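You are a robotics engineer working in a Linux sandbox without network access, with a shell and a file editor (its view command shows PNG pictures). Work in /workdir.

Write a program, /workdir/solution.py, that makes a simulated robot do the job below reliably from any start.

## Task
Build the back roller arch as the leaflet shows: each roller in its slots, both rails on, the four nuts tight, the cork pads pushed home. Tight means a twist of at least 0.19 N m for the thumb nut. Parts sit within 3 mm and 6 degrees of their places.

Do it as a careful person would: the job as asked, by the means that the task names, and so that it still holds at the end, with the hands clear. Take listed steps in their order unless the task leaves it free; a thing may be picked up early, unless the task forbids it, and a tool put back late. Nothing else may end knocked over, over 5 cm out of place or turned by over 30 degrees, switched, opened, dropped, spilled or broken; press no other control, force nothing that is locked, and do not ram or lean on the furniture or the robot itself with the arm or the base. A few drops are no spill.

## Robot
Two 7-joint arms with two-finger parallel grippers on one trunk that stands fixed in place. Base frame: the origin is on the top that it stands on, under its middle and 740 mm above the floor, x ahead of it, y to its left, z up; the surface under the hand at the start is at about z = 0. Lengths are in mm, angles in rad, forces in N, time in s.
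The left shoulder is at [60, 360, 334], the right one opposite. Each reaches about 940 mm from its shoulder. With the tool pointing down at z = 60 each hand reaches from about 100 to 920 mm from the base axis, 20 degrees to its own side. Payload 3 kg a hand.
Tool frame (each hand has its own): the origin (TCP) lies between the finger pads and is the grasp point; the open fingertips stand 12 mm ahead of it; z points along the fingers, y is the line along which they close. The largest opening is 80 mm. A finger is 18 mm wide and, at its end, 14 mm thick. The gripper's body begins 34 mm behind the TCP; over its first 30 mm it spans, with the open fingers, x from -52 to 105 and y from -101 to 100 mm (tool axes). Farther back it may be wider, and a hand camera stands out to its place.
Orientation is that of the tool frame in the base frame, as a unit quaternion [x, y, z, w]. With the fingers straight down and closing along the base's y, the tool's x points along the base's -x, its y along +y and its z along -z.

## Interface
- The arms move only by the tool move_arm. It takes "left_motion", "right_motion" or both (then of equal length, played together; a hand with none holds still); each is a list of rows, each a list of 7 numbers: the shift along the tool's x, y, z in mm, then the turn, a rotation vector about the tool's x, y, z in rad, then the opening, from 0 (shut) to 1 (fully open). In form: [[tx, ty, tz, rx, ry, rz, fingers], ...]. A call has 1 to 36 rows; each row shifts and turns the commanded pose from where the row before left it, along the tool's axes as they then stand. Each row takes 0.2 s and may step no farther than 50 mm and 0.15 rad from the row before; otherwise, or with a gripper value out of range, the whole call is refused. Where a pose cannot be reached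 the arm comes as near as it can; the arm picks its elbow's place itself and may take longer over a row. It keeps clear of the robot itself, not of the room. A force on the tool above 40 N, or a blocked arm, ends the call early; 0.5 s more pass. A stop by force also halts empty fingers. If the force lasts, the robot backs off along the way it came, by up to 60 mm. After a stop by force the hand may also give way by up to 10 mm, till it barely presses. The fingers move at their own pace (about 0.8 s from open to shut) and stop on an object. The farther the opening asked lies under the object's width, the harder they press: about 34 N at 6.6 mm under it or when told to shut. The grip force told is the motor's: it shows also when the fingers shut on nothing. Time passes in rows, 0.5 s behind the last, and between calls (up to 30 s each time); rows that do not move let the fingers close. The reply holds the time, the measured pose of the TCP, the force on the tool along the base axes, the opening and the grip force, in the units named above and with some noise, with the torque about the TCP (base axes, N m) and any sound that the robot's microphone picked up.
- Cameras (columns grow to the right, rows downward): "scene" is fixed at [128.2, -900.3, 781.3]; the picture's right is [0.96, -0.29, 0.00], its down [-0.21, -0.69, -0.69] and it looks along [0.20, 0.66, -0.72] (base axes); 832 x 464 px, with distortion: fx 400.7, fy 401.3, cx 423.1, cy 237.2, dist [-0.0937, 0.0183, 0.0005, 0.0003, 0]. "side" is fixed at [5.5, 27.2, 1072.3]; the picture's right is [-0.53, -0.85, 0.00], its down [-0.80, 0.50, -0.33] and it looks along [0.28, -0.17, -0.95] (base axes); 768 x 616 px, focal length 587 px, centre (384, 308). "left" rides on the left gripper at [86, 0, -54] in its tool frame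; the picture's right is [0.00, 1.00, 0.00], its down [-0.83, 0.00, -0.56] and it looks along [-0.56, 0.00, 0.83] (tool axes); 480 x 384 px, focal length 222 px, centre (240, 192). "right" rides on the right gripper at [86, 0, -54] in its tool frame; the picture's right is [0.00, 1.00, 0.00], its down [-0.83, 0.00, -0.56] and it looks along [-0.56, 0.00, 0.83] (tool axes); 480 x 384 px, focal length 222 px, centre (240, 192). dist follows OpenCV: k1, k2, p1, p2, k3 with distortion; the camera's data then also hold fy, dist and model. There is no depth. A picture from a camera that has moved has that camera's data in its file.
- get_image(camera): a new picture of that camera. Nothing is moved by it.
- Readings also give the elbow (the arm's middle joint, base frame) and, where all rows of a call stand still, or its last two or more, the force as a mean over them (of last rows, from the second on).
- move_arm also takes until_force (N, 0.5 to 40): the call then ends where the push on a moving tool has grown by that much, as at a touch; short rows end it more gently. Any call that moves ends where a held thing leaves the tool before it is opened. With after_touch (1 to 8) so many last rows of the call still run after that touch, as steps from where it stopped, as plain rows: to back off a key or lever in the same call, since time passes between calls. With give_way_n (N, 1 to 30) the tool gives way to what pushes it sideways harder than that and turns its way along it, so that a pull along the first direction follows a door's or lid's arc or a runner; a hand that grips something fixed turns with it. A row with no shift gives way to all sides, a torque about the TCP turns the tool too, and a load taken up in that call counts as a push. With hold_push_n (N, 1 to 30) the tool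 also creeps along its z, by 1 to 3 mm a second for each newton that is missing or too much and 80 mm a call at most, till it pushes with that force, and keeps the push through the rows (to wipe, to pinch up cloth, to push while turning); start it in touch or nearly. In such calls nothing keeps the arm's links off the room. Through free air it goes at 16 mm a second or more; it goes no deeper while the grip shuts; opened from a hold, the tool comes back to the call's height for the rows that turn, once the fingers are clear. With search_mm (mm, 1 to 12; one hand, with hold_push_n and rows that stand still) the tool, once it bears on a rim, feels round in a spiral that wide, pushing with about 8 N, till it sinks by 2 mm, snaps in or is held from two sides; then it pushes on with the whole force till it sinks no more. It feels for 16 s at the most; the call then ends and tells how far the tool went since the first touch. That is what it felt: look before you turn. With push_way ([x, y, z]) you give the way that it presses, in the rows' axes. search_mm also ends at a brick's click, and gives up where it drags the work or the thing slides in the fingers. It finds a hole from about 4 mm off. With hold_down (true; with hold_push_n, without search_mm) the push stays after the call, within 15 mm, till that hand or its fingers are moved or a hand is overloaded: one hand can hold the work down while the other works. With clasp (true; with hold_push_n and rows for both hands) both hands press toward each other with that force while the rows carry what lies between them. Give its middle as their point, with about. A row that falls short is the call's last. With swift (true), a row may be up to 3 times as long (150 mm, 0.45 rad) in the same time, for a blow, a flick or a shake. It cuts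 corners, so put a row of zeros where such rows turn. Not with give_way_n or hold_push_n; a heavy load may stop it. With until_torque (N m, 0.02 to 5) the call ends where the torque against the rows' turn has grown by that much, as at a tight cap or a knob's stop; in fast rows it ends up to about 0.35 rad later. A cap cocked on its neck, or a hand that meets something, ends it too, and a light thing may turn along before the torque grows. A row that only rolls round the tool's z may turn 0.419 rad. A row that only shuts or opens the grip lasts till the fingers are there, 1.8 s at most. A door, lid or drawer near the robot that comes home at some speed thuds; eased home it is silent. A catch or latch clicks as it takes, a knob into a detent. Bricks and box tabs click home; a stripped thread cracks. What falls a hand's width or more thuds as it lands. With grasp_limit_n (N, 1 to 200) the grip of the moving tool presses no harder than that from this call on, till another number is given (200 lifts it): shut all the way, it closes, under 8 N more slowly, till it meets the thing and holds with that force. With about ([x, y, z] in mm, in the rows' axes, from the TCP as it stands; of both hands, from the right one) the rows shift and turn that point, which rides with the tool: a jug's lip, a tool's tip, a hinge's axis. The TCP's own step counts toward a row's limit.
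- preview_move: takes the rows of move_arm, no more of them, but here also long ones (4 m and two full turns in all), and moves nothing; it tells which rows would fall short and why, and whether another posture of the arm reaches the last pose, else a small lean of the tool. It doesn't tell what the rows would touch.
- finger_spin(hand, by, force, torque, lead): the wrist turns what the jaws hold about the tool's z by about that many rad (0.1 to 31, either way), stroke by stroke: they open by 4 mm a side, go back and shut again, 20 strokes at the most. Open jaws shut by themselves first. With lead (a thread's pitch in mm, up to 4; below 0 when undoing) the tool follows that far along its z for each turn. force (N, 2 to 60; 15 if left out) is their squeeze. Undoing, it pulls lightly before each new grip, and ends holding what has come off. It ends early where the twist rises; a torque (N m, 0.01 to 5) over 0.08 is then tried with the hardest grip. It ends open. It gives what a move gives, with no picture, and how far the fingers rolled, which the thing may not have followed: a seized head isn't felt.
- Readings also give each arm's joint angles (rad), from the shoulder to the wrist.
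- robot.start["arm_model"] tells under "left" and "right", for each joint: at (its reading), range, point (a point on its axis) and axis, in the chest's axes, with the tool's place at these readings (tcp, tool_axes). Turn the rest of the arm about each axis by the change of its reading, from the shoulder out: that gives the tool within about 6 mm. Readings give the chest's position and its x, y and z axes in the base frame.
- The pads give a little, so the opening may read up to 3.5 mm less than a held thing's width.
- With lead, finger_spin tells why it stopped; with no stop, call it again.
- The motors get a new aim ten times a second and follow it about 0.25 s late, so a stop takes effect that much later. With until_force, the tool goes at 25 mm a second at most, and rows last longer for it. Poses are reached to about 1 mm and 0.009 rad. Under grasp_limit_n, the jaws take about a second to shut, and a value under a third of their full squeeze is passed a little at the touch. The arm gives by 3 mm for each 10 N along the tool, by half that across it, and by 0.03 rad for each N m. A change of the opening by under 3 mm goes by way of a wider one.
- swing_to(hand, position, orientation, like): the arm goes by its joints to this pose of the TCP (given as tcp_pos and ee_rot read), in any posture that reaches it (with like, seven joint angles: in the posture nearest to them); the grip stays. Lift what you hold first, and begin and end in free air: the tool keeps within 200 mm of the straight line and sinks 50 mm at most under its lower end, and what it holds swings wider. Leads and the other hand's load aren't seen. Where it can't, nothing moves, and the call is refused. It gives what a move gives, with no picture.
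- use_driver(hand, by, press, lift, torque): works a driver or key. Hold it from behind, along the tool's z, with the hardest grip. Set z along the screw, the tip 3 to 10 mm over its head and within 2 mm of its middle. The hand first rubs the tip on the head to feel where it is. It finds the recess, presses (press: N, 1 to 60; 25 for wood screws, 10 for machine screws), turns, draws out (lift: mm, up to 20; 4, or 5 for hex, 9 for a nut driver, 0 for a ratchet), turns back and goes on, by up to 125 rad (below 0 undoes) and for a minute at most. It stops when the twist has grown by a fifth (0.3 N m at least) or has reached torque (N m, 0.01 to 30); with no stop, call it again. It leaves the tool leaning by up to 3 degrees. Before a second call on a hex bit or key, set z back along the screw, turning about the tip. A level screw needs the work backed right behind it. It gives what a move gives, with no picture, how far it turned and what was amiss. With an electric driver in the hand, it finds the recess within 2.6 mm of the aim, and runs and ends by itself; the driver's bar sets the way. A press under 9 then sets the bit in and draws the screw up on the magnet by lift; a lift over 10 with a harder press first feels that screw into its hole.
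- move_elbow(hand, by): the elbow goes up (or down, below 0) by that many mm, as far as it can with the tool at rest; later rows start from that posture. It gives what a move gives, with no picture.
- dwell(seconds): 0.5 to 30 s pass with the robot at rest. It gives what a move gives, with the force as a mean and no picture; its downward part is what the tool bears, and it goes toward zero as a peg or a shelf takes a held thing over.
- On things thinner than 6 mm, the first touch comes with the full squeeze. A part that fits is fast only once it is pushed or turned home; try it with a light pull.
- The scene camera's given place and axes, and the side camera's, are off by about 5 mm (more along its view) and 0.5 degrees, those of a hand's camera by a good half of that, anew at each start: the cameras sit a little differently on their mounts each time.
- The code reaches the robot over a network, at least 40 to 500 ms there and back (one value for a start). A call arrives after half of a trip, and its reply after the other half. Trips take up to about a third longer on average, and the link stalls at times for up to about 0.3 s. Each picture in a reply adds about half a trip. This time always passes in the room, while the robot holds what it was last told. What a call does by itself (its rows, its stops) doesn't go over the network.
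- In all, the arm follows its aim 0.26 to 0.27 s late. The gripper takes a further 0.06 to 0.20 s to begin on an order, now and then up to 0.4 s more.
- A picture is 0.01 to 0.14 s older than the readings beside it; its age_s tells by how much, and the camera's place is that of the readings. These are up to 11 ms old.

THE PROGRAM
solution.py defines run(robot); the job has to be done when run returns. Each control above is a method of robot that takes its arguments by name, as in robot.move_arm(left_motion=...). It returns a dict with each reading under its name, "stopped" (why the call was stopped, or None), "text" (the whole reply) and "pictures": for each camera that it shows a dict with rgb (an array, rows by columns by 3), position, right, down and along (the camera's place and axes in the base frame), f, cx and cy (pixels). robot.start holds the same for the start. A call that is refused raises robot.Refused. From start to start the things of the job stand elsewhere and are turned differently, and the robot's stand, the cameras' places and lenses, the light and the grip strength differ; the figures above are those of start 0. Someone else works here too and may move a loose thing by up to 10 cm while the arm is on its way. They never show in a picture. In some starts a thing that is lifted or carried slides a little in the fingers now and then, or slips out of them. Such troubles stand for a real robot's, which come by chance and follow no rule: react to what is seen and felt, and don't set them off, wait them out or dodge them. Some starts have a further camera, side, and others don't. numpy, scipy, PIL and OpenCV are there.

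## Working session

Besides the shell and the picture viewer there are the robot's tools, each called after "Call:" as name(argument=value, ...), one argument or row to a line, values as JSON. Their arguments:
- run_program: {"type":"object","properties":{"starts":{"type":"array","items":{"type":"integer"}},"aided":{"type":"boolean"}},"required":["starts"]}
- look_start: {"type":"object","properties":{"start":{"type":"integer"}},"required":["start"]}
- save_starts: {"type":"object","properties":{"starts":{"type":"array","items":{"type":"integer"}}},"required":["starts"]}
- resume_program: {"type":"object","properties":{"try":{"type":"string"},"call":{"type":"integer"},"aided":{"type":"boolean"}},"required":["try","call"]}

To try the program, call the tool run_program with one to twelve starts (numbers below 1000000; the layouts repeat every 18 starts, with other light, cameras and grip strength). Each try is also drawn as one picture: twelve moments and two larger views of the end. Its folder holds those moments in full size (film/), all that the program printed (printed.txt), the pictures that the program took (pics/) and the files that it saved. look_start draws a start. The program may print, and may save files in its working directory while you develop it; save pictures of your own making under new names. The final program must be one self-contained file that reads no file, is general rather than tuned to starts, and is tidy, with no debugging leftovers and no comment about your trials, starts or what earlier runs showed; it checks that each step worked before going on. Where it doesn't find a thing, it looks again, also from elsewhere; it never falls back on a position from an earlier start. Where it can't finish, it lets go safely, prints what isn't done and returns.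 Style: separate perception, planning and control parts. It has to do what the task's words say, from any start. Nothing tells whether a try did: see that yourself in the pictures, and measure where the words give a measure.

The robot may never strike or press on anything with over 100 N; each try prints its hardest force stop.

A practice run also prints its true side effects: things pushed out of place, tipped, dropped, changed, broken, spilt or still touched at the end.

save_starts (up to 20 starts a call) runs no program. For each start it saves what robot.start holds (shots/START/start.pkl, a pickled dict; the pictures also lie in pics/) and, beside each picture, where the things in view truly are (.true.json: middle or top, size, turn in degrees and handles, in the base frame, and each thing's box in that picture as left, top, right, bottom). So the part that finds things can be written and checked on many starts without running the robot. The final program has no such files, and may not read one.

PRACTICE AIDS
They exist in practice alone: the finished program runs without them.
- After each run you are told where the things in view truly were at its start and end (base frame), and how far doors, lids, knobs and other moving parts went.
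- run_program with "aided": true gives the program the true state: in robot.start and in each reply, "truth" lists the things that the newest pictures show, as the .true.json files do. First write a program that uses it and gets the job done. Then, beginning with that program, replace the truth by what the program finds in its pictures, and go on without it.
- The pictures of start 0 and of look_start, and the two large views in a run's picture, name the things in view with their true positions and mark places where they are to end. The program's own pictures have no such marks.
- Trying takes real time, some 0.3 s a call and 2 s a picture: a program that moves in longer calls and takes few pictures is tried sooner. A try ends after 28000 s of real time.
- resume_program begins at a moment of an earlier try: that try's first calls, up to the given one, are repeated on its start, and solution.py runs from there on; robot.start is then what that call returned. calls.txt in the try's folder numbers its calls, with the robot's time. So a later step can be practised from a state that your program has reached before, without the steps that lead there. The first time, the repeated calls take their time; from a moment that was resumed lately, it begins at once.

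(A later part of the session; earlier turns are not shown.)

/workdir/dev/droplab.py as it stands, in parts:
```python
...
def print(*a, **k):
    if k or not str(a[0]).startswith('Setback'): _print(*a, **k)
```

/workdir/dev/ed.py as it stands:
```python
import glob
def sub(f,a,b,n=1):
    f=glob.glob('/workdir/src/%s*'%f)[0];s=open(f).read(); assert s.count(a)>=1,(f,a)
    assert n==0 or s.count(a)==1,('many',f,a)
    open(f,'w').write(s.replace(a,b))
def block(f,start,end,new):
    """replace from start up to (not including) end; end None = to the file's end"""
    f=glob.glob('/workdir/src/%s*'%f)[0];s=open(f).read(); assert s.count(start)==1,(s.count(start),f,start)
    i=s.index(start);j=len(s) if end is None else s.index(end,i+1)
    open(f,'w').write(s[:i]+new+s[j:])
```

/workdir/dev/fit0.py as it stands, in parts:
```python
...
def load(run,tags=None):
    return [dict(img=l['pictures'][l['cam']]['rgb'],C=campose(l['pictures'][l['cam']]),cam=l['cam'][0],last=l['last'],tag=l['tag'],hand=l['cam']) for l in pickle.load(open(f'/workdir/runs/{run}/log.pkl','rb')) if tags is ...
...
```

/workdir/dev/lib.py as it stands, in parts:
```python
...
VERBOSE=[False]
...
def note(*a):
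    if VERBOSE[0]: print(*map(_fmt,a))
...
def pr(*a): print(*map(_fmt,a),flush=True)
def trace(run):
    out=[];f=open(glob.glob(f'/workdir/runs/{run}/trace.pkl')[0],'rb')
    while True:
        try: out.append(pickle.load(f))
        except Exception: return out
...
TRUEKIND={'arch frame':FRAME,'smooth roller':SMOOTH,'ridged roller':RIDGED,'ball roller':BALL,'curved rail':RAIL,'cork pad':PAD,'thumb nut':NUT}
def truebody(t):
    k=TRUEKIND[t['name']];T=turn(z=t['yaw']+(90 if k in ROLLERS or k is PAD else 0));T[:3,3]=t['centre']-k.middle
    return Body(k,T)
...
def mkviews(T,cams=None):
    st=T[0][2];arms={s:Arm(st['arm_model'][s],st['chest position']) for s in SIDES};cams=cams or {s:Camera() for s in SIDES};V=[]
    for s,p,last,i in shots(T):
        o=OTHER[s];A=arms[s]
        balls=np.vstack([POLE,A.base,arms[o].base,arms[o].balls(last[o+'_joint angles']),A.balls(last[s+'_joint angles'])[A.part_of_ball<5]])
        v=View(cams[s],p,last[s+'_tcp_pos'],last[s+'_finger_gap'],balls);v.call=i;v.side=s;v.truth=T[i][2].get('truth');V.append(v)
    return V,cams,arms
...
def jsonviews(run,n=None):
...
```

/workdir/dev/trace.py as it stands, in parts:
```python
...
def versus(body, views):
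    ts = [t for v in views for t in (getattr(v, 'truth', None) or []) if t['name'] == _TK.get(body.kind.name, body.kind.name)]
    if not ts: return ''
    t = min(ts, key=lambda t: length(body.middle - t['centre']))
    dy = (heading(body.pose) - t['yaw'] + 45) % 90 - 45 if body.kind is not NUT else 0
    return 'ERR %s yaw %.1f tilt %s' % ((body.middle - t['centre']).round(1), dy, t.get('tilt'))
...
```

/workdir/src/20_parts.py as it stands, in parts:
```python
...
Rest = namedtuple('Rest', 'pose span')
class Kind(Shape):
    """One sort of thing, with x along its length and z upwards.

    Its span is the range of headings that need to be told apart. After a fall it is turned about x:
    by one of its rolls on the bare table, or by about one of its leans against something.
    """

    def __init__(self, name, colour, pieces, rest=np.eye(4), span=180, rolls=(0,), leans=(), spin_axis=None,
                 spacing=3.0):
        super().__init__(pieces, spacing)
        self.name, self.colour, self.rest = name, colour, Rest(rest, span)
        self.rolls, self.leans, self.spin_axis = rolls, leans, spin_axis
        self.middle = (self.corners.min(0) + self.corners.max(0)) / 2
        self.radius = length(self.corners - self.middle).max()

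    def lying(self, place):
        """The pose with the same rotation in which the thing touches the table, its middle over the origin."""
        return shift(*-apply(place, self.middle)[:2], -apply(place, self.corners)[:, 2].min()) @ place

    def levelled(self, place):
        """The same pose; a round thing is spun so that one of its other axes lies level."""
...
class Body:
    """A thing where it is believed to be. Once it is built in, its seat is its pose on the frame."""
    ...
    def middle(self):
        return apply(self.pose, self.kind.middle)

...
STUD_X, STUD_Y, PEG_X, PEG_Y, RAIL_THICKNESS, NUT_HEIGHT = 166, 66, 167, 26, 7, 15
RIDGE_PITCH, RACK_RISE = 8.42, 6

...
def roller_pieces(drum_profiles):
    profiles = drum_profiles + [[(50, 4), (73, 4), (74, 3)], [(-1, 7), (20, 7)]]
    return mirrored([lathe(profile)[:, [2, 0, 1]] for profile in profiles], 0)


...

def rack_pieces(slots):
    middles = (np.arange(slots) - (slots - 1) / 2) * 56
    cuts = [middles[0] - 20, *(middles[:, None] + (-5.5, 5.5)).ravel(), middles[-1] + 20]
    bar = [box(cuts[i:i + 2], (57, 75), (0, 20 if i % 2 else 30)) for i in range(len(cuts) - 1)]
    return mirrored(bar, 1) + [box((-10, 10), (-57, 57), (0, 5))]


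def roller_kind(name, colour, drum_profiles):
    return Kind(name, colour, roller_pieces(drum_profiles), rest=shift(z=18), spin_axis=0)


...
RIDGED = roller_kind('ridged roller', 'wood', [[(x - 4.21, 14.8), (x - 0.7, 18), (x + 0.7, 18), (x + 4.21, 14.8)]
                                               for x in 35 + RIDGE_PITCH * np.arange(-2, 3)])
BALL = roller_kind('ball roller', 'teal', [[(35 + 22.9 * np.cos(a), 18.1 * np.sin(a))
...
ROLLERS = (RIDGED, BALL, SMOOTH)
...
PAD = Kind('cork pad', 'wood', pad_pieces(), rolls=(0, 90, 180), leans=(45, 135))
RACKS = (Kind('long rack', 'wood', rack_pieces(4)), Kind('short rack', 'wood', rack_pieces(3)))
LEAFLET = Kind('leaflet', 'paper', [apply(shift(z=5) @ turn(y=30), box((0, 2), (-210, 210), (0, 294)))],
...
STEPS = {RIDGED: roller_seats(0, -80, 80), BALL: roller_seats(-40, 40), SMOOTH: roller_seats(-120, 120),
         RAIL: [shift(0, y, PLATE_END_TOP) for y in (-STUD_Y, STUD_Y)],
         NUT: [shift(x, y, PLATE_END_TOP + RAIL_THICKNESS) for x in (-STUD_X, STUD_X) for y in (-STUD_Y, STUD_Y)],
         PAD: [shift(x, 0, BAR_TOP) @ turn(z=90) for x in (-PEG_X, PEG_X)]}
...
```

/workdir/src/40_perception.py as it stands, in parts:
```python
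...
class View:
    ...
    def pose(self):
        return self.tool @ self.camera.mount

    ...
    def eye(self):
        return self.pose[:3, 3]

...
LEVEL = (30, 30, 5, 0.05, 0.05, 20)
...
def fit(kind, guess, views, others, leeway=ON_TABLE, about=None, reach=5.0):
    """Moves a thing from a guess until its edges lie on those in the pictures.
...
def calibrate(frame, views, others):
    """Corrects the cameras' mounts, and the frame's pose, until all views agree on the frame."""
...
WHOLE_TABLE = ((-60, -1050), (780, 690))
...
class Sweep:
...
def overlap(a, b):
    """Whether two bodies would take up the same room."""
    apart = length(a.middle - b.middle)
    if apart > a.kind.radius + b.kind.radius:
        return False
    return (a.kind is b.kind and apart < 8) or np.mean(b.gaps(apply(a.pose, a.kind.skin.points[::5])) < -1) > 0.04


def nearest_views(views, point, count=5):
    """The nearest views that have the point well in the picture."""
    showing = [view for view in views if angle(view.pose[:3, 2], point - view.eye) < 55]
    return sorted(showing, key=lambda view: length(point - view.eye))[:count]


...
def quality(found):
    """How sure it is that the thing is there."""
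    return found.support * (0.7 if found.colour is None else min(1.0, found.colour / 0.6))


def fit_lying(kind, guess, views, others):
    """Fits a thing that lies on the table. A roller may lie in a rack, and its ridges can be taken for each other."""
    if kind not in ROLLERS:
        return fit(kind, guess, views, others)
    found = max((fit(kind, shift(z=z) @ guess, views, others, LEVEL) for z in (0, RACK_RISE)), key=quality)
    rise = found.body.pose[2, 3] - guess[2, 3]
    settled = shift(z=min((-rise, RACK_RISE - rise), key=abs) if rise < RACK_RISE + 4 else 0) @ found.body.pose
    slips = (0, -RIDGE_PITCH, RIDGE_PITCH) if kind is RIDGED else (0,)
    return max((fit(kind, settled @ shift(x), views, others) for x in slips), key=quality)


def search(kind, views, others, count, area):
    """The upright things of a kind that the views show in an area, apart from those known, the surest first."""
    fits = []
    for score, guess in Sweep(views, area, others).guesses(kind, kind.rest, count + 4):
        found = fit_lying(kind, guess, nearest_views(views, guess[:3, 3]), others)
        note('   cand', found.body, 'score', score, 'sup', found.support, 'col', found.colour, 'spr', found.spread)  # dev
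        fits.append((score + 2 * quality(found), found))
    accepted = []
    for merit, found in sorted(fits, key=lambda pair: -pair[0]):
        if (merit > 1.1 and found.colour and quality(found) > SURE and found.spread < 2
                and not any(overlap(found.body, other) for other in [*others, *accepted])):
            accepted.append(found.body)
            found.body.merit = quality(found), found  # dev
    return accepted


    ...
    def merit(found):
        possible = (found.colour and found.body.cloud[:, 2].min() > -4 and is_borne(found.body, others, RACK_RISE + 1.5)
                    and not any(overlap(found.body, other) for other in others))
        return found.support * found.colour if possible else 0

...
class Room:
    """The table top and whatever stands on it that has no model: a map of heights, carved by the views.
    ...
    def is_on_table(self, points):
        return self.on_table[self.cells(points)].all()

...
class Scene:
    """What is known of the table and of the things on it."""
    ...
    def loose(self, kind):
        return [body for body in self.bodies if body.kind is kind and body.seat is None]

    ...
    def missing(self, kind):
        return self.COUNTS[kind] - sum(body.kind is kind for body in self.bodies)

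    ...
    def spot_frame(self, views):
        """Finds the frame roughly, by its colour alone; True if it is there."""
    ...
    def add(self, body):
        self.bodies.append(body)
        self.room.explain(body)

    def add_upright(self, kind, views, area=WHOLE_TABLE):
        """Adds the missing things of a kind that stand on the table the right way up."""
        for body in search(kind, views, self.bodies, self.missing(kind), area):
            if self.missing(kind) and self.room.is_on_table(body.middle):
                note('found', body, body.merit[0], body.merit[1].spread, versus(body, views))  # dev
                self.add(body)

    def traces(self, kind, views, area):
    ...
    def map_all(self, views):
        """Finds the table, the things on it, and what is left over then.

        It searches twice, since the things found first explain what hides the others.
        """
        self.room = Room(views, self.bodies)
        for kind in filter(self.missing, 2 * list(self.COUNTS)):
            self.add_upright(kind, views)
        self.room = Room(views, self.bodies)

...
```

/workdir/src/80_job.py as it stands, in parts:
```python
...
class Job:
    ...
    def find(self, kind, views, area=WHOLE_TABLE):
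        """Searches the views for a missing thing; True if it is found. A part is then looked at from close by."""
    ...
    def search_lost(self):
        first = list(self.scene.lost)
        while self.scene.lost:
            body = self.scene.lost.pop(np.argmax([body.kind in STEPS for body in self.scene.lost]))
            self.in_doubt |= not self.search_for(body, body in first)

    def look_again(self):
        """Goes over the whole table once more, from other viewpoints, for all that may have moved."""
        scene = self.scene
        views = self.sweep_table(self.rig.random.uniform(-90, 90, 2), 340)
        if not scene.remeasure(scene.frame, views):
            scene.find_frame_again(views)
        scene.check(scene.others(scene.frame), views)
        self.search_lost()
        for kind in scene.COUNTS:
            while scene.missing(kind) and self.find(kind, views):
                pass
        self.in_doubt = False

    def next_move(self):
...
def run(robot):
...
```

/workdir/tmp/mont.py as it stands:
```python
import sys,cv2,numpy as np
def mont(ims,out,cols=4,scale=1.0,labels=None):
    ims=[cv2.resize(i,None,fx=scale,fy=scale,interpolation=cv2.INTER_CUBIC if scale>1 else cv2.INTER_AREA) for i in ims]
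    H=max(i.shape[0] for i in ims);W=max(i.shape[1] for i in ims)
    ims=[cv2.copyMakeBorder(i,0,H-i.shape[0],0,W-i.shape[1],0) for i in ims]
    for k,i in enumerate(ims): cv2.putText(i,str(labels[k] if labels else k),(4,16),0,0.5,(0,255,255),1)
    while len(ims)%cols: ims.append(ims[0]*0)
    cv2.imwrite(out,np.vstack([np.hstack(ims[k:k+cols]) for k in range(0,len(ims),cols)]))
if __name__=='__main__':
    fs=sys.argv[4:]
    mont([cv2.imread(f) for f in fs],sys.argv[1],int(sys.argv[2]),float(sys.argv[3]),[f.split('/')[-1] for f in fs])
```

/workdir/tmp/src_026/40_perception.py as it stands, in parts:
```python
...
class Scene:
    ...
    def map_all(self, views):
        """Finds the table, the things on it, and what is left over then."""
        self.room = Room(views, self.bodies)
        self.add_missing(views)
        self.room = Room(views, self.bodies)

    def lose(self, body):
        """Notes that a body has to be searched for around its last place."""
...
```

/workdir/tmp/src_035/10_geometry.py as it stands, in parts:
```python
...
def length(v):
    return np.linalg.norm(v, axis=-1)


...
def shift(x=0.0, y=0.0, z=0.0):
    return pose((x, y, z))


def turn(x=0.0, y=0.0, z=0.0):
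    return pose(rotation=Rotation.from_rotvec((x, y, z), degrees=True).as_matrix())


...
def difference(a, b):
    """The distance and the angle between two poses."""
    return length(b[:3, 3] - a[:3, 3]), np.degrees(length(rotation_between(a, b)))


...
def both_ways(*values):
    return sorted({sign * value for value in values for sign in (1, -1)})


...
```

```bash
cd /workdir/dev; cat > t66.py <<'E'
from lib import *
S,V,arms=jsonviews('039_start205',14)
W,c,_=mkviews(trace('040_start205'))
for v,w in zip(V,W):
    d=difference(v.tool,w.tool);pr(d)
    if d[0]<20: v.robot_balls=w.robot_balls
S.spot_frame(V[:8]);calibrate(S.frame,V,[])
VERBOSE[0]=True
S.map_all(V)
pr({k.name:S.missing(k) for k in S.COUNTS if S.missing(k)})
E
python3 t66.py | cut -c1-150; ls ../runs/040_start205
```

```text
[0.79 0.26]
[0.95 0.18]
[1.10 0.14]
[1.00 0.22]
[1.15 0.26]
[1.04 0.32]
[0.43 0.24]
[0.46 0.32]
[1.12 0.54]
[1.10 0.06]
[0.82 0.46]
[0.58 0.45]
[0.68 0.18]
[1.03 0.43]
   cand leaflet<498.6 -152.3 -0.0|2.9 -0.0 0.0> score 0.79 sup 0.83 col 0.80 spr 0.28
   cand leaflet<434.7 484.4 0.0|0.1 0.0 0.0> score 0.58 sup 0.11 col 0.71 spr 0.29
   cand leaflet<699.7 242.2 -0.0|-8.2 -0.0 0.0> score 0.58 sup 0.13 col 0.86 spr 0.95
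   cand leaflet<499.6 -47.4 -0.0|2.9 -0.0 0.0> score 0.55 sup 0.24 col 0.57 spr 0.33
   cand leaflet<503.0 -238.8 -0.0|3.0 -0.0 -0.0> score 0.54 sup 0.25 col 0.72 spr 0.46
found leaflet<498.6 -152.3 -0.0|2.9 -0.0 0.0> 0.83 0.28 
   cand rail<464.6 -180.1 0.0|-89.9 0.0 0.0> score 0.93 sup 0.73 col 0.96 spr 0.16
   cand rail<211.6 -173.2 0.0|-89.6 0.0 -0.0> score 0.76 sup 0.73 col 0.93 spr 0.15
   cand rail<-51.6 -649.8 -0.0|86.6 -0.0 0.0> score 0.47 sup 0.11 col 0.88 spr 1.08
   cand rail<-50.4 -122.3 -0.0|90.4 0.0 -0.0> score 0.43 sup 0.16 col 0.90 spr 1.11
   cand rail<-45.2 -719.9 -0.0|-80.9 0.0 0.0> score 0.35 sup 0.14 col 0.70 spr 0.81
   cand rail<-49.2 -39.8 0.0|85.9 0.0 -0.0> score 0.35 sup 0.10 col 0.77 spr 0.81
found rail<464.6 -180.1 0.0|-89.9 0.0 0.0> 0.73 0.16 
found rail<211.6 -173.2 0.0|-89.6 0.0 -0.0> 0.73 0.15 
   cand ball roller<259.5 -410.2 24.0|6.8 -0.0 -0.0> score 0.75 sup 0.58 col 0.81 spr 0.22
   cand ball roller<293.1 51.5 24.0|3.2 -0.0 -0.0> score 0.74 sup 0.53 col 0.88 spr 0.18
   cand ball roller<91.5 -1035.5 24.0|18.7 -0.0 0.0> score 0.50 sup 0.08 col 0.78 spr 0.91
   cand ball roller<38.7 -1040.7 18.0|20.1 -0.0 -0.0> score 0.49 sup 0.23 col 0.72 spr 0.70
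   cand ball roller<435.8 382.6 24.0|87.5 0.0 0.0> score 0.42 sup 0.24 col 0.77 spr 0.33
   cand ball roller<441.9 352.0 24.0|-81.9 -0.0 0.0> score 0.40 sup 0.26 col 0.86 spr 0.32
found ball roller<259.5 -410.2 24.0|6.8 -0.0 -0.0> 0.58 0.22 
found ball roller<293.1 51.5 24.0|3.2 -0.0 -0.0> 0.53 0.18 
   cand smooth roller<289.9 107.8 24.0|3.7 -0.0 0.0> score 0.63 sup 0.55 col 0.85 spr 0.18
   cand smooth roller<500.0 -637.3 18.0|31.0 0.0 0.0> score 0.58 sup 0.58 col 0.90 spr 0.25
   cand smooth roller<-47.5 -922.3 24.0|80.9 0.0 -0.0> score 0.43 sup 0.12 col 0.86 spr 0.73
   cand smooth roller<-53.3 -671.9 29.5|-90.2 -0.0 0.0> score 0.36 sup 0.15 col 0.81 spr 0.50
   cand smooth roller<4.5 -787.3 18.0|6.9 -0.0 -0.0> score 0.36 sup 0.12 col 0.56 spr 0.60
   cand smooth roller<-51.6 -140.6 28.8|-90.0 0.0 0.0> score 0.35 sup 0.12 col 0.79 spr 0.41
found smooth roller<500.0 -637.3 18.0|31.0 0.0 0.0> 0.58 0.25 
found smooth roller<289.9 107.8 24.0|3.7 -0.0 0.0> 0.55 0.18 
   cand long rack<269.5 -494.1 0.0|-83.2 -0.0 0.0> score 0.67 sup 0.51 col 0.94 spr 0.08
   cand long rack<265.6 -462.4 0.0|-83.2 -0.0 -0.0> score 0.53 sup 0.20 col 0.70 spr 0.14
   cand long rack<286.5 152.3 0.0|-86.3 -0.0 -0.0> score 0.48 sup 0.21 col 0.61 spr 0.12
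   cand long rack<289.4 105.2 0.0|-86.5 -0.0 -0.0> score 0.45 sup 0.22 col 0.66 spr 0.13
   cand long rack<293.3 46.2 0.0|-86.3 0.0 -0.0> score 0.41 sup 0.19 col 0.53 spr 0.12
found long rack<269.5 -494.1 0.0|-83.2 -0.0 0.0> 0.51 0.08 
   cand short rack<289.3 107.6 0.0|-86.6 -0.0 -0.0> score 0.50 sup 0.63 col 0.92 spr 0.09
   cand short rack<290.8 82.7 0.0|-86.6 -0.0 -0.0> score 0.49 sup 0.31 col 0.72 spr 0.12
   cand short rack<287.9 131.5 0.0|-86.6 -0.0 -0.0> score 0.42 sup 0.26 col 0.76 spr 0.12
   cand short rack<286.1 163.5 0.0|-86.7 -0.0 -0.0> score 0.40 sup 0.36 col 0.79 spr 0.13
   cand short rack<356.3 110.9 -0.0|5.7 0.0 -0.0> score 0.28 sup 0.19 col 0.45 spr 0.19
found short rack<289.3 107.6 0.0|-86.6 -0.0 -0.0> 0.63 0.09 
   cand cork pad<327.9 248.7 0.0|-43.4 -0.0 -0.0> score 0.77 sup 0.81 col 1.00 spr 0.20
   cand cork pad<573.8 195.8 -0.0|-88.8 0.0 0.0> score 0.68 sup 0.81 col 0.99 spr 0.30
   cand cork pad<303.4 -698.3 0.0|-89.1 -0.0 -0.0> score 0.67 sup 0.51 col 0.85 spr 0.32
   cand cork pad<294.0 164.7 0.0|-0.6 -0.0 0.0> score 0.53 sup 0.28 col 0.86 spr 0.40
   cand cork pad<232.9 163.9 0.0|4.2 -0.0 -0.0> score 0.49 sup 0.15 col 0.64 spr 0.46
   cand cork pad<269.6 -463.8 -0.0|8.4 -0.0 -0.0> score 0.46 sup 0.48 col 0.85 spr 0.46
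found cork pad<327.9 248.7 0.0|-43.4 -0.0 -0.0> 0.81 0.20 
found cork pad<573.8 195.8 -0.0|-88.8 0.0 0.0> 0.81 0.30 
   cand ridged roller<304.4 -688.2 18.0|-89.7 -0.0 0.0> score 0.72 sup 0.79 col 0.90 spr 0.14
   cand ridged roller<286.0 163.3 24.0|3.4 0.0 0.0> score 0.70 sup 0.68 col 0.95 spr 0.15
   cand ridged roller<265.9 -466.5 24.0|7.0 0.0 0.0> score 0.64 sup 0.69 col 0.96 spr 0.17
   cand ridged roller<304.7 -758.1 18.0|89.9 -0.0 0.0> score 0.34 sup 0.36 col 0.63 spr 0.32
   cand ridged roller<216.0 158.6 24.0|4.3 0.0 0.0> score 0.34 sup 0.37 col 0.66 spr 0.46
   cand ridged roller<315.4 -1005.5 24.0|-35.5 -0.0 0.0> score 0.33 sup 0.17 col 0.66 spr 0.65
   cand ridged roller<231.7 -451.6 24.0|87.2 -0.0 0.0> score 0.31 sup 0.20 col 0.54 spr 0.26
found ridged roller<304.4 -688.2 18.0|-89.7 -0.0 0.0> 0.79 0.14 
found ridged roller<286.0 163.3 24.0|3.4 0.0 0.0> 0.68 0.15 
found ridged roller<265.9 -466.5 24.0|7.0 0.0 0.0> 0.69 0.17 
   cand thumb nut<161.8 -240.0 0.0|-0.8 0.0 0.0> score 0.86 sup 0.57 col 0.92 spr 0.19
   cand thumb nut<404.2 -409.8 0.0|2.6 0.0 0.0> score 0.84 sup 0.67 col 0.93 spr 0.16
   cand thumb nut<562.7 -502.4 0.0|4.1 0.0 0.0> score 0.80 sup 0.73 col 0.98 spr 0.20
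   cand thumb nut<616.9 -443.5 -0.0|-0.7 0.0 0.0> score 0.73 sup 0.68 col 0.84 spr 0.23
   cand thumb nut<373.6 400.1 -0.0|-0.8 0.0 0.0> score 0.61 sup 0.26 col 0.78 spr 0.33
   cand thumb nut<373.2 668.5 0.0|-0.3 0.0 0.0> score 0.35 sup 0.21 col 0.38 spr 0.79
   cand thumb nut<374.0 627.9 0.0|-0.6 0.0 -0.0> score 0.34 sup 0.23 col 0.37 spr 0.47
   cand thumb nut<382.0 553.0 0.0|-0.7 -0.0 0.0> score 0.34 sup 0.15 col 0.37 spr 0.52
found thumb nut<562.7 -502.4 0.0|4.1 0.0 0.0> 0.73 0.20 
found thumb nut<404.2 -409.8 0.0|2.6 0.0 0.0> 0.67 0.16 
found thumb nut<616.9 -443.5 -0.0|-0.7 0.0 0.0> 0.68 0.23 
found thumb nut<161.8 -240.0 0.0|-0.8 0.0 0.0> 0.57 0.19 
{}
calls.txt
film
film.png
log.txt
moves.txt
pics
printed.txt
scenes.pkl
solution.py
trace.pkl
```

```bash
cd /workdir/dev; grep -n "def both_ways" -A4 ../src/10_geometry.py; sed -n 1,60p trace.py; ls ../shots | tr '\n' ' '; ls ../runs/*/trace.pkl | wc -l; python3 - <<'E'
import json,glob
f=sorted(glob.glob('/workdir/shots/7/**/*.true.json',recursive=True));print(f)
for t in json.load(open(f[2])) if isinstance(json.load(open(f[2])),list) else json.load(open(f[2])).get('things'): print({k:v for k,v in t.items() if k in('name','centre','yaw','size')})
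E
```

```text
64:def both_ways(*values):
65-    return sorted({sign * value for value in values for sign in (1, -1)})
66-
67-
68-def thinned(points, spacing):


# ---- development wrapper (not part of the final program) ----
import pickle as _pickle, time as _time, traceback as _tb
np.set_printoptions(precision=2, suppress=True, linewidth=200)
_LOG = open('log.txt', 'w'); _NOW = [0.0, 0]
def _fmt(a):
    if isinstance(a, np.ndarray) and a.shape == (4, 4):
        return '<%.1f %.1f %.1f|%.1f %.1f %.1f>' % (*a[:3, 3], *Rotation.from_matrix(a[:3, :3] @ (DOWN[:3, :3] if a[2, 2] < -0.2 else np.eye(3))).as_euler('ZYX', degrees=True))
    if isinstance(a, Body): return a.kind.name + _fmt(a.pose)
    if isinstance(a, (float, np.floating)): return '%.2f' % a
    if isinstance(a, (list, tuple)): return '[' + ' '.join(map(_fmt, a)) + ']'
    return str(a)
def note(*a): print('%.0f #%d' % tuple(_NOW), *map(_fmt, a), file=_LOG, flush=True)
_TK = {'frame': 'arch frame', 'rail': 'curved rail'}
def versus(body, views):
    ts = [t for v in views for t in (getattr(v, 'truth', None) or []) if t['name'] == _TK.get(body.kind.name, body.kind.name)]
    if not ts: return ''
    t = min(ts, key=lambda t: length(body.middle - t['centre']))
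    dy = (heading(body.pose) - t['yaw'] + 45) % 90 - 45 if body.kind is not NUT else 0
    return 'ERR %s yaw %.1f tilt %s' % ((body.middle - t['centre']).round(1), dy, t.get('tilt'))
def note_plan(job, p):
    S = job.scene
    if not hasattr(note_plan, 'f'): note_plan.f = open('scenes.pkl', 'wb'); _pickle.dump({k: v for k, v in vars(S.room).items() if k != 'cloud'}, note_plan.f)
    _pickle.dump((_NOW[1], [(b.kind.name, b.pose, b.seat) for b in S.bodies], {s: (c.mount, c.tints) for s, c in S.cameras.items()}), note_plan.f); note_plan.f.flush()
    if p is None: return
    if isinstance(p, Shove): note('PLAN shove', p.body, p.start.side, p.start.tool, p.way.round(), p.start.opening, p.cost)
    elif isinstance(p, Handover): note('PLAN handover', p.give.side, p.give.tool, p.take.tool, p.cost)
    elif not p.put: note('PLAN rescue', p.body, p.pick.side, p.pick.tool, p.cost)
    else: note('PLAN', type(p).__name__, p.body, p.put.side, p.pick and p.pick.tool, '->', 'aside' if p.seat is None else p.seat[:2, 3], p.put.tool, p.cost)
class _Traced:
    def __init__(s, robot):
        s.r = robot; s.start = robot.start; s.Refused = robot.Refused; s.f = open('trace.pkl', 'wb'); s.c = open('moves.txt', 'w')
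        _pickle.dump(('start', {}, {k: v for k, v in robot.start.items() if k != 'pictures'}), s.f)
    def __getattr__(s, name):
        def call(**k):
            _NOW[1] += 1; t0 = _time.time()
            try: r = getattr(s.r, name)(**k)
            except s.r.Refused as e:
                _pickle.dump((name, k, str(e)), s.f); raise
            keep = dict(r)
            if name == 'get_image':
                for p in r['pictures'].values(): p['truth'] = r.get('truth')
                keep['pictures'] = {c: dict(p, rgb=cv2.imencode('.png', p['rgb'])[1]) for c, p in r['pictures'].items()}
            elif 't' in r:
                _NOW[0] = r['t']; h = k.get('hand') or ('left' if 'left_motion' in k else 'right')
                say = [l for l in r['text'].split('\n') if not l.startswith(('left_', 'right_', 'chest', 't:', 'left joints', 'right joints', 'stops so', 'truth'))]
                print('%.0f #%d' % tuple(_NOW), name[:5], h[0], len(k.get(h + '_motion', [])), _fmt(pose(r[h + '_tcp_pos'], Rotation.from_quat(r[h + '_ee_rot']).as_matrix())), 'F', r[h + '_force'], 'M', r[h + '_wrist_torque'], 'gap', r[h + '_finger_gap'], '%.1fs' % (_time.time() - t0), *[x[:130] for x in say], file=s.c, flush=True)
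            _pickle.dump((name, k, keep), s.f); s.f.flush()
            return r
        return call
_run = run
def run(robot):
    t0, c0 = _time.time(), _time.process_time()
    try: _run(_Traced(robot))
    except Exception:
        note(_tb.format_exc()); raise SystemExit('CRASH ' + _tb.format_exc()[-200:])
    finally: note('real', _time.time() - t0, 'cpu', _time.process_time() - c0)
0 1 10 11 12 13 14 15 16 17 2 3 4 5 6 7 8 9 129
['/workdir/shots/7/pics/000_left.true.json', '/workdir/shots/7/pics/000_right.true.json', '/workdir/shots/7/pics/000_scene.true.json', '/workdir/shots/7/pics/000_side.true.json']
{'name': 'arch frame', 'centre': [350.0, -174.0, 37.0], 'size': [370.0, 150.0, 75.0], 'yaw': -89.0}
{'name': 'smooth roller', 'centre': [290.0, 108.0, 24.0], 'size': [36.0, 148.0, 36.0], 'yaw': -87.0}
{'name': 'ridged roller', 'centre': [287.0, 164.0, 24.0], 'size': [36.0, 148.0, 36.0], 'yaw': -87.0}
{'name': 'ball roller', 'centre': [260.0, -411.0, 24.0], 'size': [35.0, 148.0, 35.0], 'yaw': -83.0}
{'name': 'ridged roller', 'centre': [267.0, -466.0, 24.0], 'size': [36.0, 148.0, 36.0], 'yaw': -83.0}
{'name': 'ball roller', 'centre': [294.0, 52.0, 24.0], 'size': [35.0, 148.0, 35.0], 'yaw': -87.0}
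{'name': 'ridged roller', 'centre': [305.0, -688.0, 18.0], 'size': [36.0, 148.0, 36.0], 'yaw': -180.0}
{'name': 'smooth roller', 'centre': [501.0, -637.0, 18.0], 'size': [36.0, 148.0, 36.0], 'yaw': 121.0}
{'name': 'curved rail', 'centre': [213.0, -173.0, 26.0], 'size': [370.0, 18.0, 53.0], 'yaw': -90.0}
{'name': 'cork pad', 'centre': [329.0, 249.0, 14.0], 'size': [34.0, 92.0, 28.0], 'yaw': -133.0}
{'name': 'curved rail', 'centre': [465.0, -180.0, 26.0], 'size': [370.0, 18.0, 53.0], 'yaw': -90.0}
{'name': 'cork pad', 'centre': [574.0, 196.0, 14.0], 'size': [34.0, 92.0, 28.0], 'yaw': -178.0}
{'name': 'thumb nut', 'centre': [163.0, -239.0, 8.0], 'size': [26.0, 26.0, 15.0], 'yaw': 150.0}
{'name': 'thumb nut', 'centre': [617.0, -443.0, 8.0], 'size': [26.0, 26.0, 15.0], 'yaw': -113.0}
{'name': 'thumb nut', 'centre': [405.0, -409.0, 8.0], 'size': [26.0, 26.0, 15.0], 'yaw': -39.0}
{'name': 'thumb nut', 'centre': [563.0, -502.0, 8.0], 'size': [26.0, 26.0, 15.0], 'yaw': -48.0}
```

```bash
cd /workdir/dev; cat > e80.py <<'E'
from ed import *
sub('20','''    Its span is the range of headings that need to be told apart. After a fall it is turned about x:
    by one of its rolls on the bare table, or by about one of its leans against something.
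    """

    def __init__(self, name, colour, pieces, rest=np.eye(4), span=180, rolls=(0,), leans=(), spin_axis=None,
                 spacing=3.0):
        super().__init__(pieces, spacing)
        self.name, self.colour, self.rest = name, colour, Rest(rest, span)
        self.rolls, self.leans, self.spin_axis = rolls, leans, spin_axis
''','''    Its span is the range of headings that need to be told apart. Shifted along x by one of its repeats, it looks much
    the same. After a fall it is turned about x: by one of its rolls on the bare table, or by about one of its leans
    against something.
    """

    def __init__(self, name, colour, pieces, rest=np.eye(4), span=180, repeats=(), rolls=(0,), leans=(),
                 spin_axis=None, spacing=3.0):
        super().__init__(pieces, spacing)
        self.name, self.colour, self.rest = name, colour, Rest(rest, span)
        self.repeats, self.rolls, self.leans, self.spin_axis = repeats, rolls, leans, spin_axis
''')
sub('20','''def rack_pieces(slots):
    middles = (np.arange(slots) - (slots - 1) / 2) * 56
''','''def rack_pieces(slots):
    middles = (np.arange(slots) - (slots - 1) / 2) * RACK_PITCH
''')
sub('20','RIDGE_PITCH, RACK_RISE = 8.42, 6','RIDGE_PITCH, RACK_PITCH, RACK_RISE = 8.42, 56, 6')
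sub('20','''def roller_kind(name, colour, drum_profiles):
    return Kind(name, colour, roller_pieces(drum_profiles), rest=shift(z=18), spin_axis=0)
''','''def roller_kind(name, colour, drum_profiles, repeats=()):
    return Kind(name, colour, roller_pieces(drum_profiles), rest=shift(z=18), repeats=repeats, spin_axis=0)


def rack_kind(name, slots):
    return Kind(name, 'wood', rack_pieces(slots), repeats=(24, RACK_PITCH))
''')
sub('20','for x in 35 + RIDGE_PITCH * np.arange(-2, 3)])','for x in 35 + RIDGE_PITCH * np.arange(-2, 3)], repeats=(RIDGE_PITCH,))')
sub('20',"RACKS = (Kind('long rack', 'wood', rack_pieces(4)), Kind('short rack', 'wood', rack_pieces(3)))","RACKS = (rack_kind('long rack', 4), rack_kind('short rack', 3))")
sub('40','''    """Fits a thing that lies on the table. A roller may lie in a rack, and its ridges can be taken for each other."""
    if kind not in ROLLERS:
        return fit(kind, guess, views, others)
    found = max((fit(kind, shift(z=z) @ guess, views, others, LEVEL) for z in (0, RACK_RISE)), key=quality)
    rise = found.body.pose[2, 3] - guess[2, 3]
    settled = shift(z=min((-rise, RACK_RISE - rise), key=abs) if rise < RACK_RISE + 4 else 0) @ found.body.pose
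    slips = (0, -RIDGE_PITCH, RIDGE_PITCH) if kind is RIDGED else (0,)
    return max((fit(kind, settled @ shift(x), views, others) for x in slips), key=quality)
''','''    """Fits a thing that lies on the table. A roller may lie in a rack instead."""
    if kind in ROLLERS:
        found = max((fit(kind, shift(z=z) @ guess, views, others, LEVEL) for z in (0, RACK_RISE)), key=quality)
        rise = found.body.pose[2, 3] - guess[2, 3]
        guess = shift(z=min((-rise, RACK_RISE - rise), key=abs) if rise < RACK_RISE + 4 else 0) @ found.body.pose
    return max((fit(kind, guess @ shift(x), views, others) for x in both_ways(0, *kind.repeats)), key=quality)
''')
sub('40','''    """The upright things of a kind that the views show in an area, apart from those known, the surest first."""''',
'''    """Fits of the upright things of a kind that the views show in an area, apart from the others, the surest first."""''')
sub('40','''                and not any(overlap(found.body, other) for other in [*others, *accepted])):
            accepted.append(found.body)
''','''                and not any(overlap(found.body, other) for other in others)):
            accepted.append(found)
            others = [*others, found.body]
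''')
sub('40','''    def add_upright(self, kind, views, area=WHOLE_TABLE):
        """Adds the missing things of a kind that stand on the table the right way up."""
        for body in search(kind, views, self.bodies, self.missing(kind), area):
            if self.missing(kind) and self.room.is_on_table(body.middle):
                note('found', body, body.merit[0], body.merit[1].spread, versus(body, views))  # dev
                self.add(body)
''','''    def rating(self, body, views):
        """How sure the views make it that a body is what it is taken for."""
        return quality(fit(body.kind, body.pose, nearest_views(views, body.middle), self.others(body)))

    def add_upright(self, kind, views, area=WHOLE_TABLE, rivals=()):
        """Adds the missing things of a kind that stand on the table the right way up.

        Such a thing takes the place of any rivals that fit clearly worse there.
        """
        for found in search(kind, views, self.others(*rivals), self.missing(kind), area):
            ousted = [rival for rival in rivals if overlap(found.body, rival) or overlap(rival, found.body)]
            if (self.missing(kind) and self.room.is_on_table(found.body.middle)
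                    and all(self.rating(rival, views) < 0.85 * quality(found) for rival in ousted)):
                note('found', found.body, quality(found), found.spread, versus(found.body, views), 'ousts', ousted)  # dev
                self.bodies = self.others(*ousted)
                self.add(found.body)

    def sort_out(self, views):
        """Searches for what is missing among the things of its colour, for one of which it may have been taken."""
        for _ in range(3):
            before = list(self.bodies)
            for kind in filter(self.missing, self.COUNTS):
                rivals = [body for body in self.others(self.frame, *self.loose(kind))
                          if body.seat is None and body.kind.colour == kind.colour]
                self.add_upright(kind, views)
                if rivals and self.missing(kind):
                    self.add_upright(kind, views, rivals=rivals)
            if self.bodies == before:
                break
''')
sub('40','''        """Finds the table, the things on it, and what is left over then.

        It searches twice, since the things found first explain what hides the others.
        """
        self.room = Room(views, self.bodies)
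        for kind in filter(self.missing, 2 * list(self.COUNTS)):
            self.add_upright(kind, views)
''','''        """Finds the table, the things on it, and what is left over then."""
        self.room = Room(views, self.bodies)
        for kind in self.COUNTS:
            self.add_upright(kind, views)
        self.sort_out(views)
''')
sub('80','''        self.search_lost()
        for kind in scene.COUNTS:
            while scene.missing(kind) and self.find(kind, views):
                pass
''','''        self.search_lost()
        for kind in scene.COUNTS:
            while scene.missing(kind) and self.find(kind, views):
                pass
        scene.sort_out(views)
''')
E
cat > t67.py <<'E'
from lib import *
from multiprocessing import Pool
def truth(i):
    d={}
    for f in glob.glob(f'/workdir/shots/{i}/pics/*.true.json'):
        j=json.load(open(f));j=j if isinstance(j,list) else j['things']
        for t in j:
            if t['name'] in TRUEKIND: d[t['name'],tuple(t['centre'])]=truebody(t)
    return list(d.values())
def one(run):
    i=int(run.split('start')[1])%18
    if glob.glob(f'/workdir/runs/{run}/trace.pkl'):
        S=Scene();T=trace(run);n=[k for k,x in enumerate(T) if x[0]=='get_image'][:14]
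        if len(n)<14 or T[0][2]['t']>1: return run+' skip'
        V,c,_=mkviews(T[:n[-1]+1],S.cameras)
    else: S,V,arms=jsonviews(run,14)
    t0=time.process_time()
    S.spot_frame(V[:8]);calibrate(S.frame,V,[]);S.map_all(V)
    tr=truth(i)
    wrong=[b for b in S.bodies if b.kind in STEPS and min([length(b.middle-t.middle) for t in tr if t.kind is b.kind]+[999])>5]
    return ' '.join(map(_fmt,[run,i,'%.0fs'%(time.process_time()-t0),'miss',{k.name:S.missing(k) for k in S.COUNTS if S.missing(k)},'wrong',[(b,b.merit[0]) for b in wrong],[(b.middle[:2].round(),b.merit[0]) for b in S.bodies if b.kind in RACKS]]))
from lib import _fmt
runs=sorted([d.split('/')[-1] for g in sys.argv[1:] for d in glob.glob('/workdir/runs/'+g)],key=lambda r:int(r.split('start')[1])%18)
with Pool(2) as p:
    for r in p.imap(one,runs): print(r,flush=True)
E
time python3 t67.py '03[789]*' '040*' > ../tmp/base67.txt; cat ../tmp/base67.txt
```

```text
038_start198 0 13s miss {} wrong [] [[[ 269. -546.] 0.53] [[275. 159.] 0.48]]
037_start180 0 13s miss {} wrong [] [[[ 270. -546.] 0.51] [[276. 159.] 0.58]]
037_start181 1 12s miss {} wrong [] [[[ 295. -505.] 0.54] [[279. 110.] 0.60]]
038_start199 1 12s miss {} wrong [] [[[ 296. -505.] 0.56] [[280. 110.] 0.60]]
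037_start182 2 13s miss {} wrong [] [[[ 276. -289.] 0.48] [[319. 313.] 0.54]]
038_start200 2 13s miss {} wrong [] [[[ 277. -288.] 0.54] [[319. 313.] 0.59]]
037_start183 3 13s miss {} wrong [] [[[ 270. -488.] 0.53] [[182. 116.] 0.50]]
039_start201 3 13s miss {} wrong [] [[[ 270. -489.] 0.54] [[182. 115.] 0.45]]
039_start202 4 13s miss {} wrong [] [[[ 295. -405.] 0.52] [[327. 262.] 0.55]]
037_start184 4 13s miss {} wrong [] [[[ 295. -405.] 0.53] [[328. 261.] 0.63]]
039_start203 5 13s miss {} wrong [] [[[ 298. -496.] 0.53] [[294. 121.] 0.41]]
037_start185 5 13s miss {} wrong [] [[[ 298. -496.] 0.59] [[295. 122.] 0.40]]
039_start204 6 13s miss {} wrong [] [[[ 288. -600.] 0.52] [[290.  40.] 0.58]]
037_start186 6 13s miss {} wrong [] [[[ 288. -600.] 0.57] [[290.  40.] 0.63]]
037_start187 7 13s miss {} wrong [] [[[ 270. -494.] 0.46] [[290. 108.] 0.60]]
039_start205 7 13s miss {} wrong [] [[[ 269. -494.] 0.51] [[289. 108.] 0.63]]
040_start205 7 14s miss {} wrong [] [[[ 270. -494.] 0.49] [[290. 108.] 0.67]]
037_start188 8 13s miss {} wrong [] [[[ 296. -499.] 0.57] [[285. 107.] 0.61]]
039_start206 8 13s miss {} wrong [] [[[ 295. -500.] 0.55] [[285. 106.] 0.53]]
038_start189 9 13s miss {} wrong [] [[[ 297. -491.] 0.54] [[296. 121.] 0.57]]
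039_start207 9 13s miss {} wrong [] [[[ 295. -490.] 0.48] [[295. 121.] 0.55]]
038_start190 10 12s miss {} wrong [] [[[ 314. -513.] 0.52] [[304. 130.] 0.52]]
039_start208 10 13s miss {} wrong [] [[[ 314. -513.] 0.54] [[304. 130.] 0.51]]
039_start209 11 12s miss {} wrong [] [[[ 226. -698.] 0.53] [[326. -71.] 0.50]]
038_start191 11 13s miss {} wrong [] [[[ 226. -697.] 0.54] [[326. -70.] 0.58]]
039_start210 12 13s miss {} wrong [] [[[ 294. -484.] 0.50] [[241. 152.] 0.70]]
038_start192 12 13s miss {} wrong [] [[[ 295. -484.] 0.51] [[242. 153.] 0.71]]
038_start193 13 13s miss {} wrong [] [[[ 271. -444.] 0.54] [[295. 170.] 0.55]]
039_start211 13 12s miss {} wrong [] [[[ 272. -443.] 0.53] [[295. 171.] 0.57]]
038_start194 14 13s miss {} wrong [] [[[ 291. -505.] 0.60] [[295. 120.] 0.54]]
039_start212 14 13s miss {} wrong [] [[[ 290. -503.] 0.46] [[294. 121.] 0.47]]
038_start195 15 13s miss {} wrong [] [[[ 295. -606.] 0.59] [[243.  18.] 0.60]]
037_start177 15 13s miss {} wrong [] [[[ 296. -605.] 0.56] [[243.  19.] 0.60]]
038_start196 16 13s miss {} wrong [] [[[ 304. -493.] 0.51] [[231. 106.] 0.64]]
037_start178 16 13s miss {} wrong [] [[[ 304. -494.] 0.54] [[231. 106.] 0.49]]
037_start179 17 12s miss {} wrong [] [[[ 274. -516.] 0.55] [[268. 127.] 0.55]]
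038_start197 17 13s miss {} wrong [] [[[ 274. -516.] 0.53] [[268. 127.] 0.56]]
real	4m11.975s
user	7m58.575s
sys	0m1.899s
```

```bash
cd /workdir/dev; python3 e80.py; cat > t68.py <<'E'
from lib import *
S,V,arms=jsonviews('039_start205',14)
S.spot_frame(V[:8]);calibrate(S.frame,V,[])
S.room=Room(V,S.bodies)
for kind in S.COUNTS:
    if kind is RACKS[1]: S.add(Body(kind,shift(286.1,163.5)@turn(z=-86.7)))
    else: S.add_upright(kind,V)
pr(S.bodies);pr({k.name:S.missing(k) for k in S.COUNTS if S.missing(k)})
VERBOSE[0]=True;t=time.time()
S.sort_out(V)
pr({k.name:S.missing(k) for k in S.COUNTS if S.missing(k)},time.time()-t)
E
python3 t68.py | grep -v cand | cut -c1-1500
```

```text
[frame<349.1 -174.1 -0.0|-88.7 0.0 -0.0> leaflet<498.6 -152.3 -0.0|2.9 -0.0 0.0> rail<464.6 -180.1 0.0|-89.9 0.0 0.0> rail<211.6 -173.2 0.0|-89.6 0.0 -0.0> ball roller<259.5 -410.2 24.0|6.8 -0.0 -0.0> ball roller<293.1 51.5 24.0|3.2 -0.0 -0.0> smooth roller<500.0 -637.3 18.0|31.0 0.0 0.0> smooth roller<289.9 107.8 24.0|3.7 -0.0 0.0> long rack<269.5 -494.1 0.0|-83.2 -0.0 0.0> short rack<286.1 163.5 0.0|-86.7 0.0 0.0> cork pad<573.8 195.8 -0.0|-88.8 0.0 0.0> cork pad<303.4 -698.3 0.0|-89.1 -0.0 -0.0> ridged roller<265.9 -466.5 24.0|7.0 0.0 0.0> ridged roller<286.0 163.3 24.0|3.4 0.0 0.0> thumb nut<562.7 -502.4 0.0|4.1 0.0 0.0> thumb nut<404.2 -409.8 0.0|2.6 0.0 0.0> thumb nut<616.9 -443.5 -0.0|-0.7 0.0 0.0> thumb nut<161.8 -240.0 0.0|-0.8 0.0 0.0>]
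{'ridged roller': 1}
found ridged roller<304.4 -688.2 18.0|-89.7 -0.0 0.0> 0.79 0.14  ousts [cork pad<303.4 -698.3 0.0|-89.1 -0.0 -0.0>]
found cork pad<327.9 248.7 0.0|-43.4 -0.0 -0.0> 0.79 0.20  ousts [short rack<286.1 163.5 0.0|-86.7 0.0 0.0>]
found short rack<289.5 107.6 0.0|-86.6 -0.0 0.0> 0.66 0.09  ousts []
{} 7.20
```

```bash
cd /workdir/dev; time python3 t67.py '03[789]*' '040*' '03[34]*' > ../tmp/new67.txt; cut -c1-170 ../tmp/new67.txt
```

```text
038_start198 0 17s miss {} wrong [] [[[ 269. -546.] 0.53] [[275. 159.] 0.60]]
037_start180 0 15s miss {} wrong [] [[[ 270. -546.] 0.51] [[276. 159.] 0.58]]
037_start181 1 15s miss {} wrong [] [[[ 295. -505.] 0.54] [[279. 110.] 0.60]]
038_start199 1 15s miss {} wrong [] [[[ 296. -505.] 0.56] [[280. 110.] 0.60]]
037_start182 2 15s miss {} wrong [] [[[ 276. -289.] 0.48] [[319. 313.] 0.54]]
038_start200 2 15s miss {} wrong [] [[[ 277. -288.] 0.54] [[319. 313.] 0.59]]
037_start183 3 15s miss {} wrong [] [[[ 270. -488.] 0.60] [[182. 116.] 0.50]]
039_start201 3 14s miss {} wrong [] [[[ 270. -489.] 0.54] [[182. 115.] 0.45]]
039_start202 4 15s miss {} wrong [] [[[ 295. -405.] 0.52] [[327. 262.] 0.55]]
037_start184 4 15s miss {} wrong [] [[[ 295. -405.] 0.53] [[328. 260.] 0.69]]
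039_start203 5 16s miss {} wrong [] [[[ 298. -496.] 0.53] [[294. 121.] 0.41]]
037_start185 5 16s miss {} wrong [] [[[ 298. -496.] 0.59] [[295. 122.] 0.40]]
039_start204 6 16s miss {} wrong [] [[[ 288. -600.] 0.52] [[290.  40.] 0.58]]
037_start186 6 16s miss {} wrong [] [[[ 288. -600.] 0.57] [[290.  40.] 0.63]]
037_start187 7 15s miss {} wrong [] [[[ 270. -494.] 0.46] [[290. 108.] 0.60]]
039_start205 7 16s miss {} wrong [] [[[ 269. -494.] 0.51] [[289. 108.] 0.63]]
040_start205 7 16s miss {} wrong [] [[[ 270. -494.] 0.49] [[290. 108.] 0.66]]
037_start188 8 17s miss {} wrong [] [[[ 296. -499.] 0.57] [[285. 107.] 0.61]]
039_start206 8 16s miss {} wrong [] [[[ 295. -500.] 0.55] [[285. 106.] 0.53]]
038_start189 9 16s miss {} wrong [] [[[ 296. -491.] 0.60] [[296. 121.] 0.57]]
039_start207 9 17s miss {} wrong [] [[[ 295. -490.] 0.48] [[295. 121.] 0.55]]
038_start190 10 16s miss {} wrong [] [[[ 314. -513.] 0.52] [[304. 130.] 0.52]]
039_start208 10 17s miss {} wrong [] [[[ 314. -513.] 0.54] [[304. 130.] 0.51]]
039_start209 11 16s miss {} wrong [] [[[ 226. -698.] 0.53] [[326. -71.] 0.50]]
038_start191 11 16s miss {} wrong [] [[[ 226. -697.] 0.54] [[326. -70.] 0.58]]
039_start210 12 16s miss {} wrong [] [[[ 294. -485.] 0.60] [[241. 152.] 0.70]]
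038_start192 12 16s miss {} wrong [] [[[ 295. -484.] 0.61] [[242. 153.] 0.71]]
038_start193 13 15s miss {} wrong [] [[[ 271. -444.] 0.54] [[295. 170.] 0.55]]
039_start211 13 15s miss {} wrong [] [[[ 272. -443.] 0.53] [[295. 171.] 0.57]]
038_start194 14 15s miss {} wrong [] [[[ 291. -505.] 0.60] [[295. 120.] 0.54]]
039_start212 14 14s miss {} wrong [] [[[ 290. -503.] 0.46] [[294. 121.] 0.47]]
038_start195 15 13s miss {} wrong [] [[[ 295. -606.] 0.66] [[243.  18.] 0.60]]
037_start177 15 15s miss {} wrong [] [[[ 296. -605.] 0.56] [[243.  19.] 0.60]]
033_start141 skip
034_start141 skip
038_start196 16 13s miss {} wrong [] [[[ 304. -494.] 0.58] [[231. 106.] 0.64]]
037_start178 16 13s miss {} wrong [] [[[ 304. -494.] 0.67] [[231. 106.] 0.49]]
037_start179 17 14s miss {} wrong [] [[[ 274. -516.] 0.55] [[268. 127.] 0.55]]
038_start197 17 13s miss {} wrong [] [[[ 274. -516.] 0.53] [[268. 127.] 0.56]]
real	4m52.918s
user	9m27.220s
sys	0m1.598s
```

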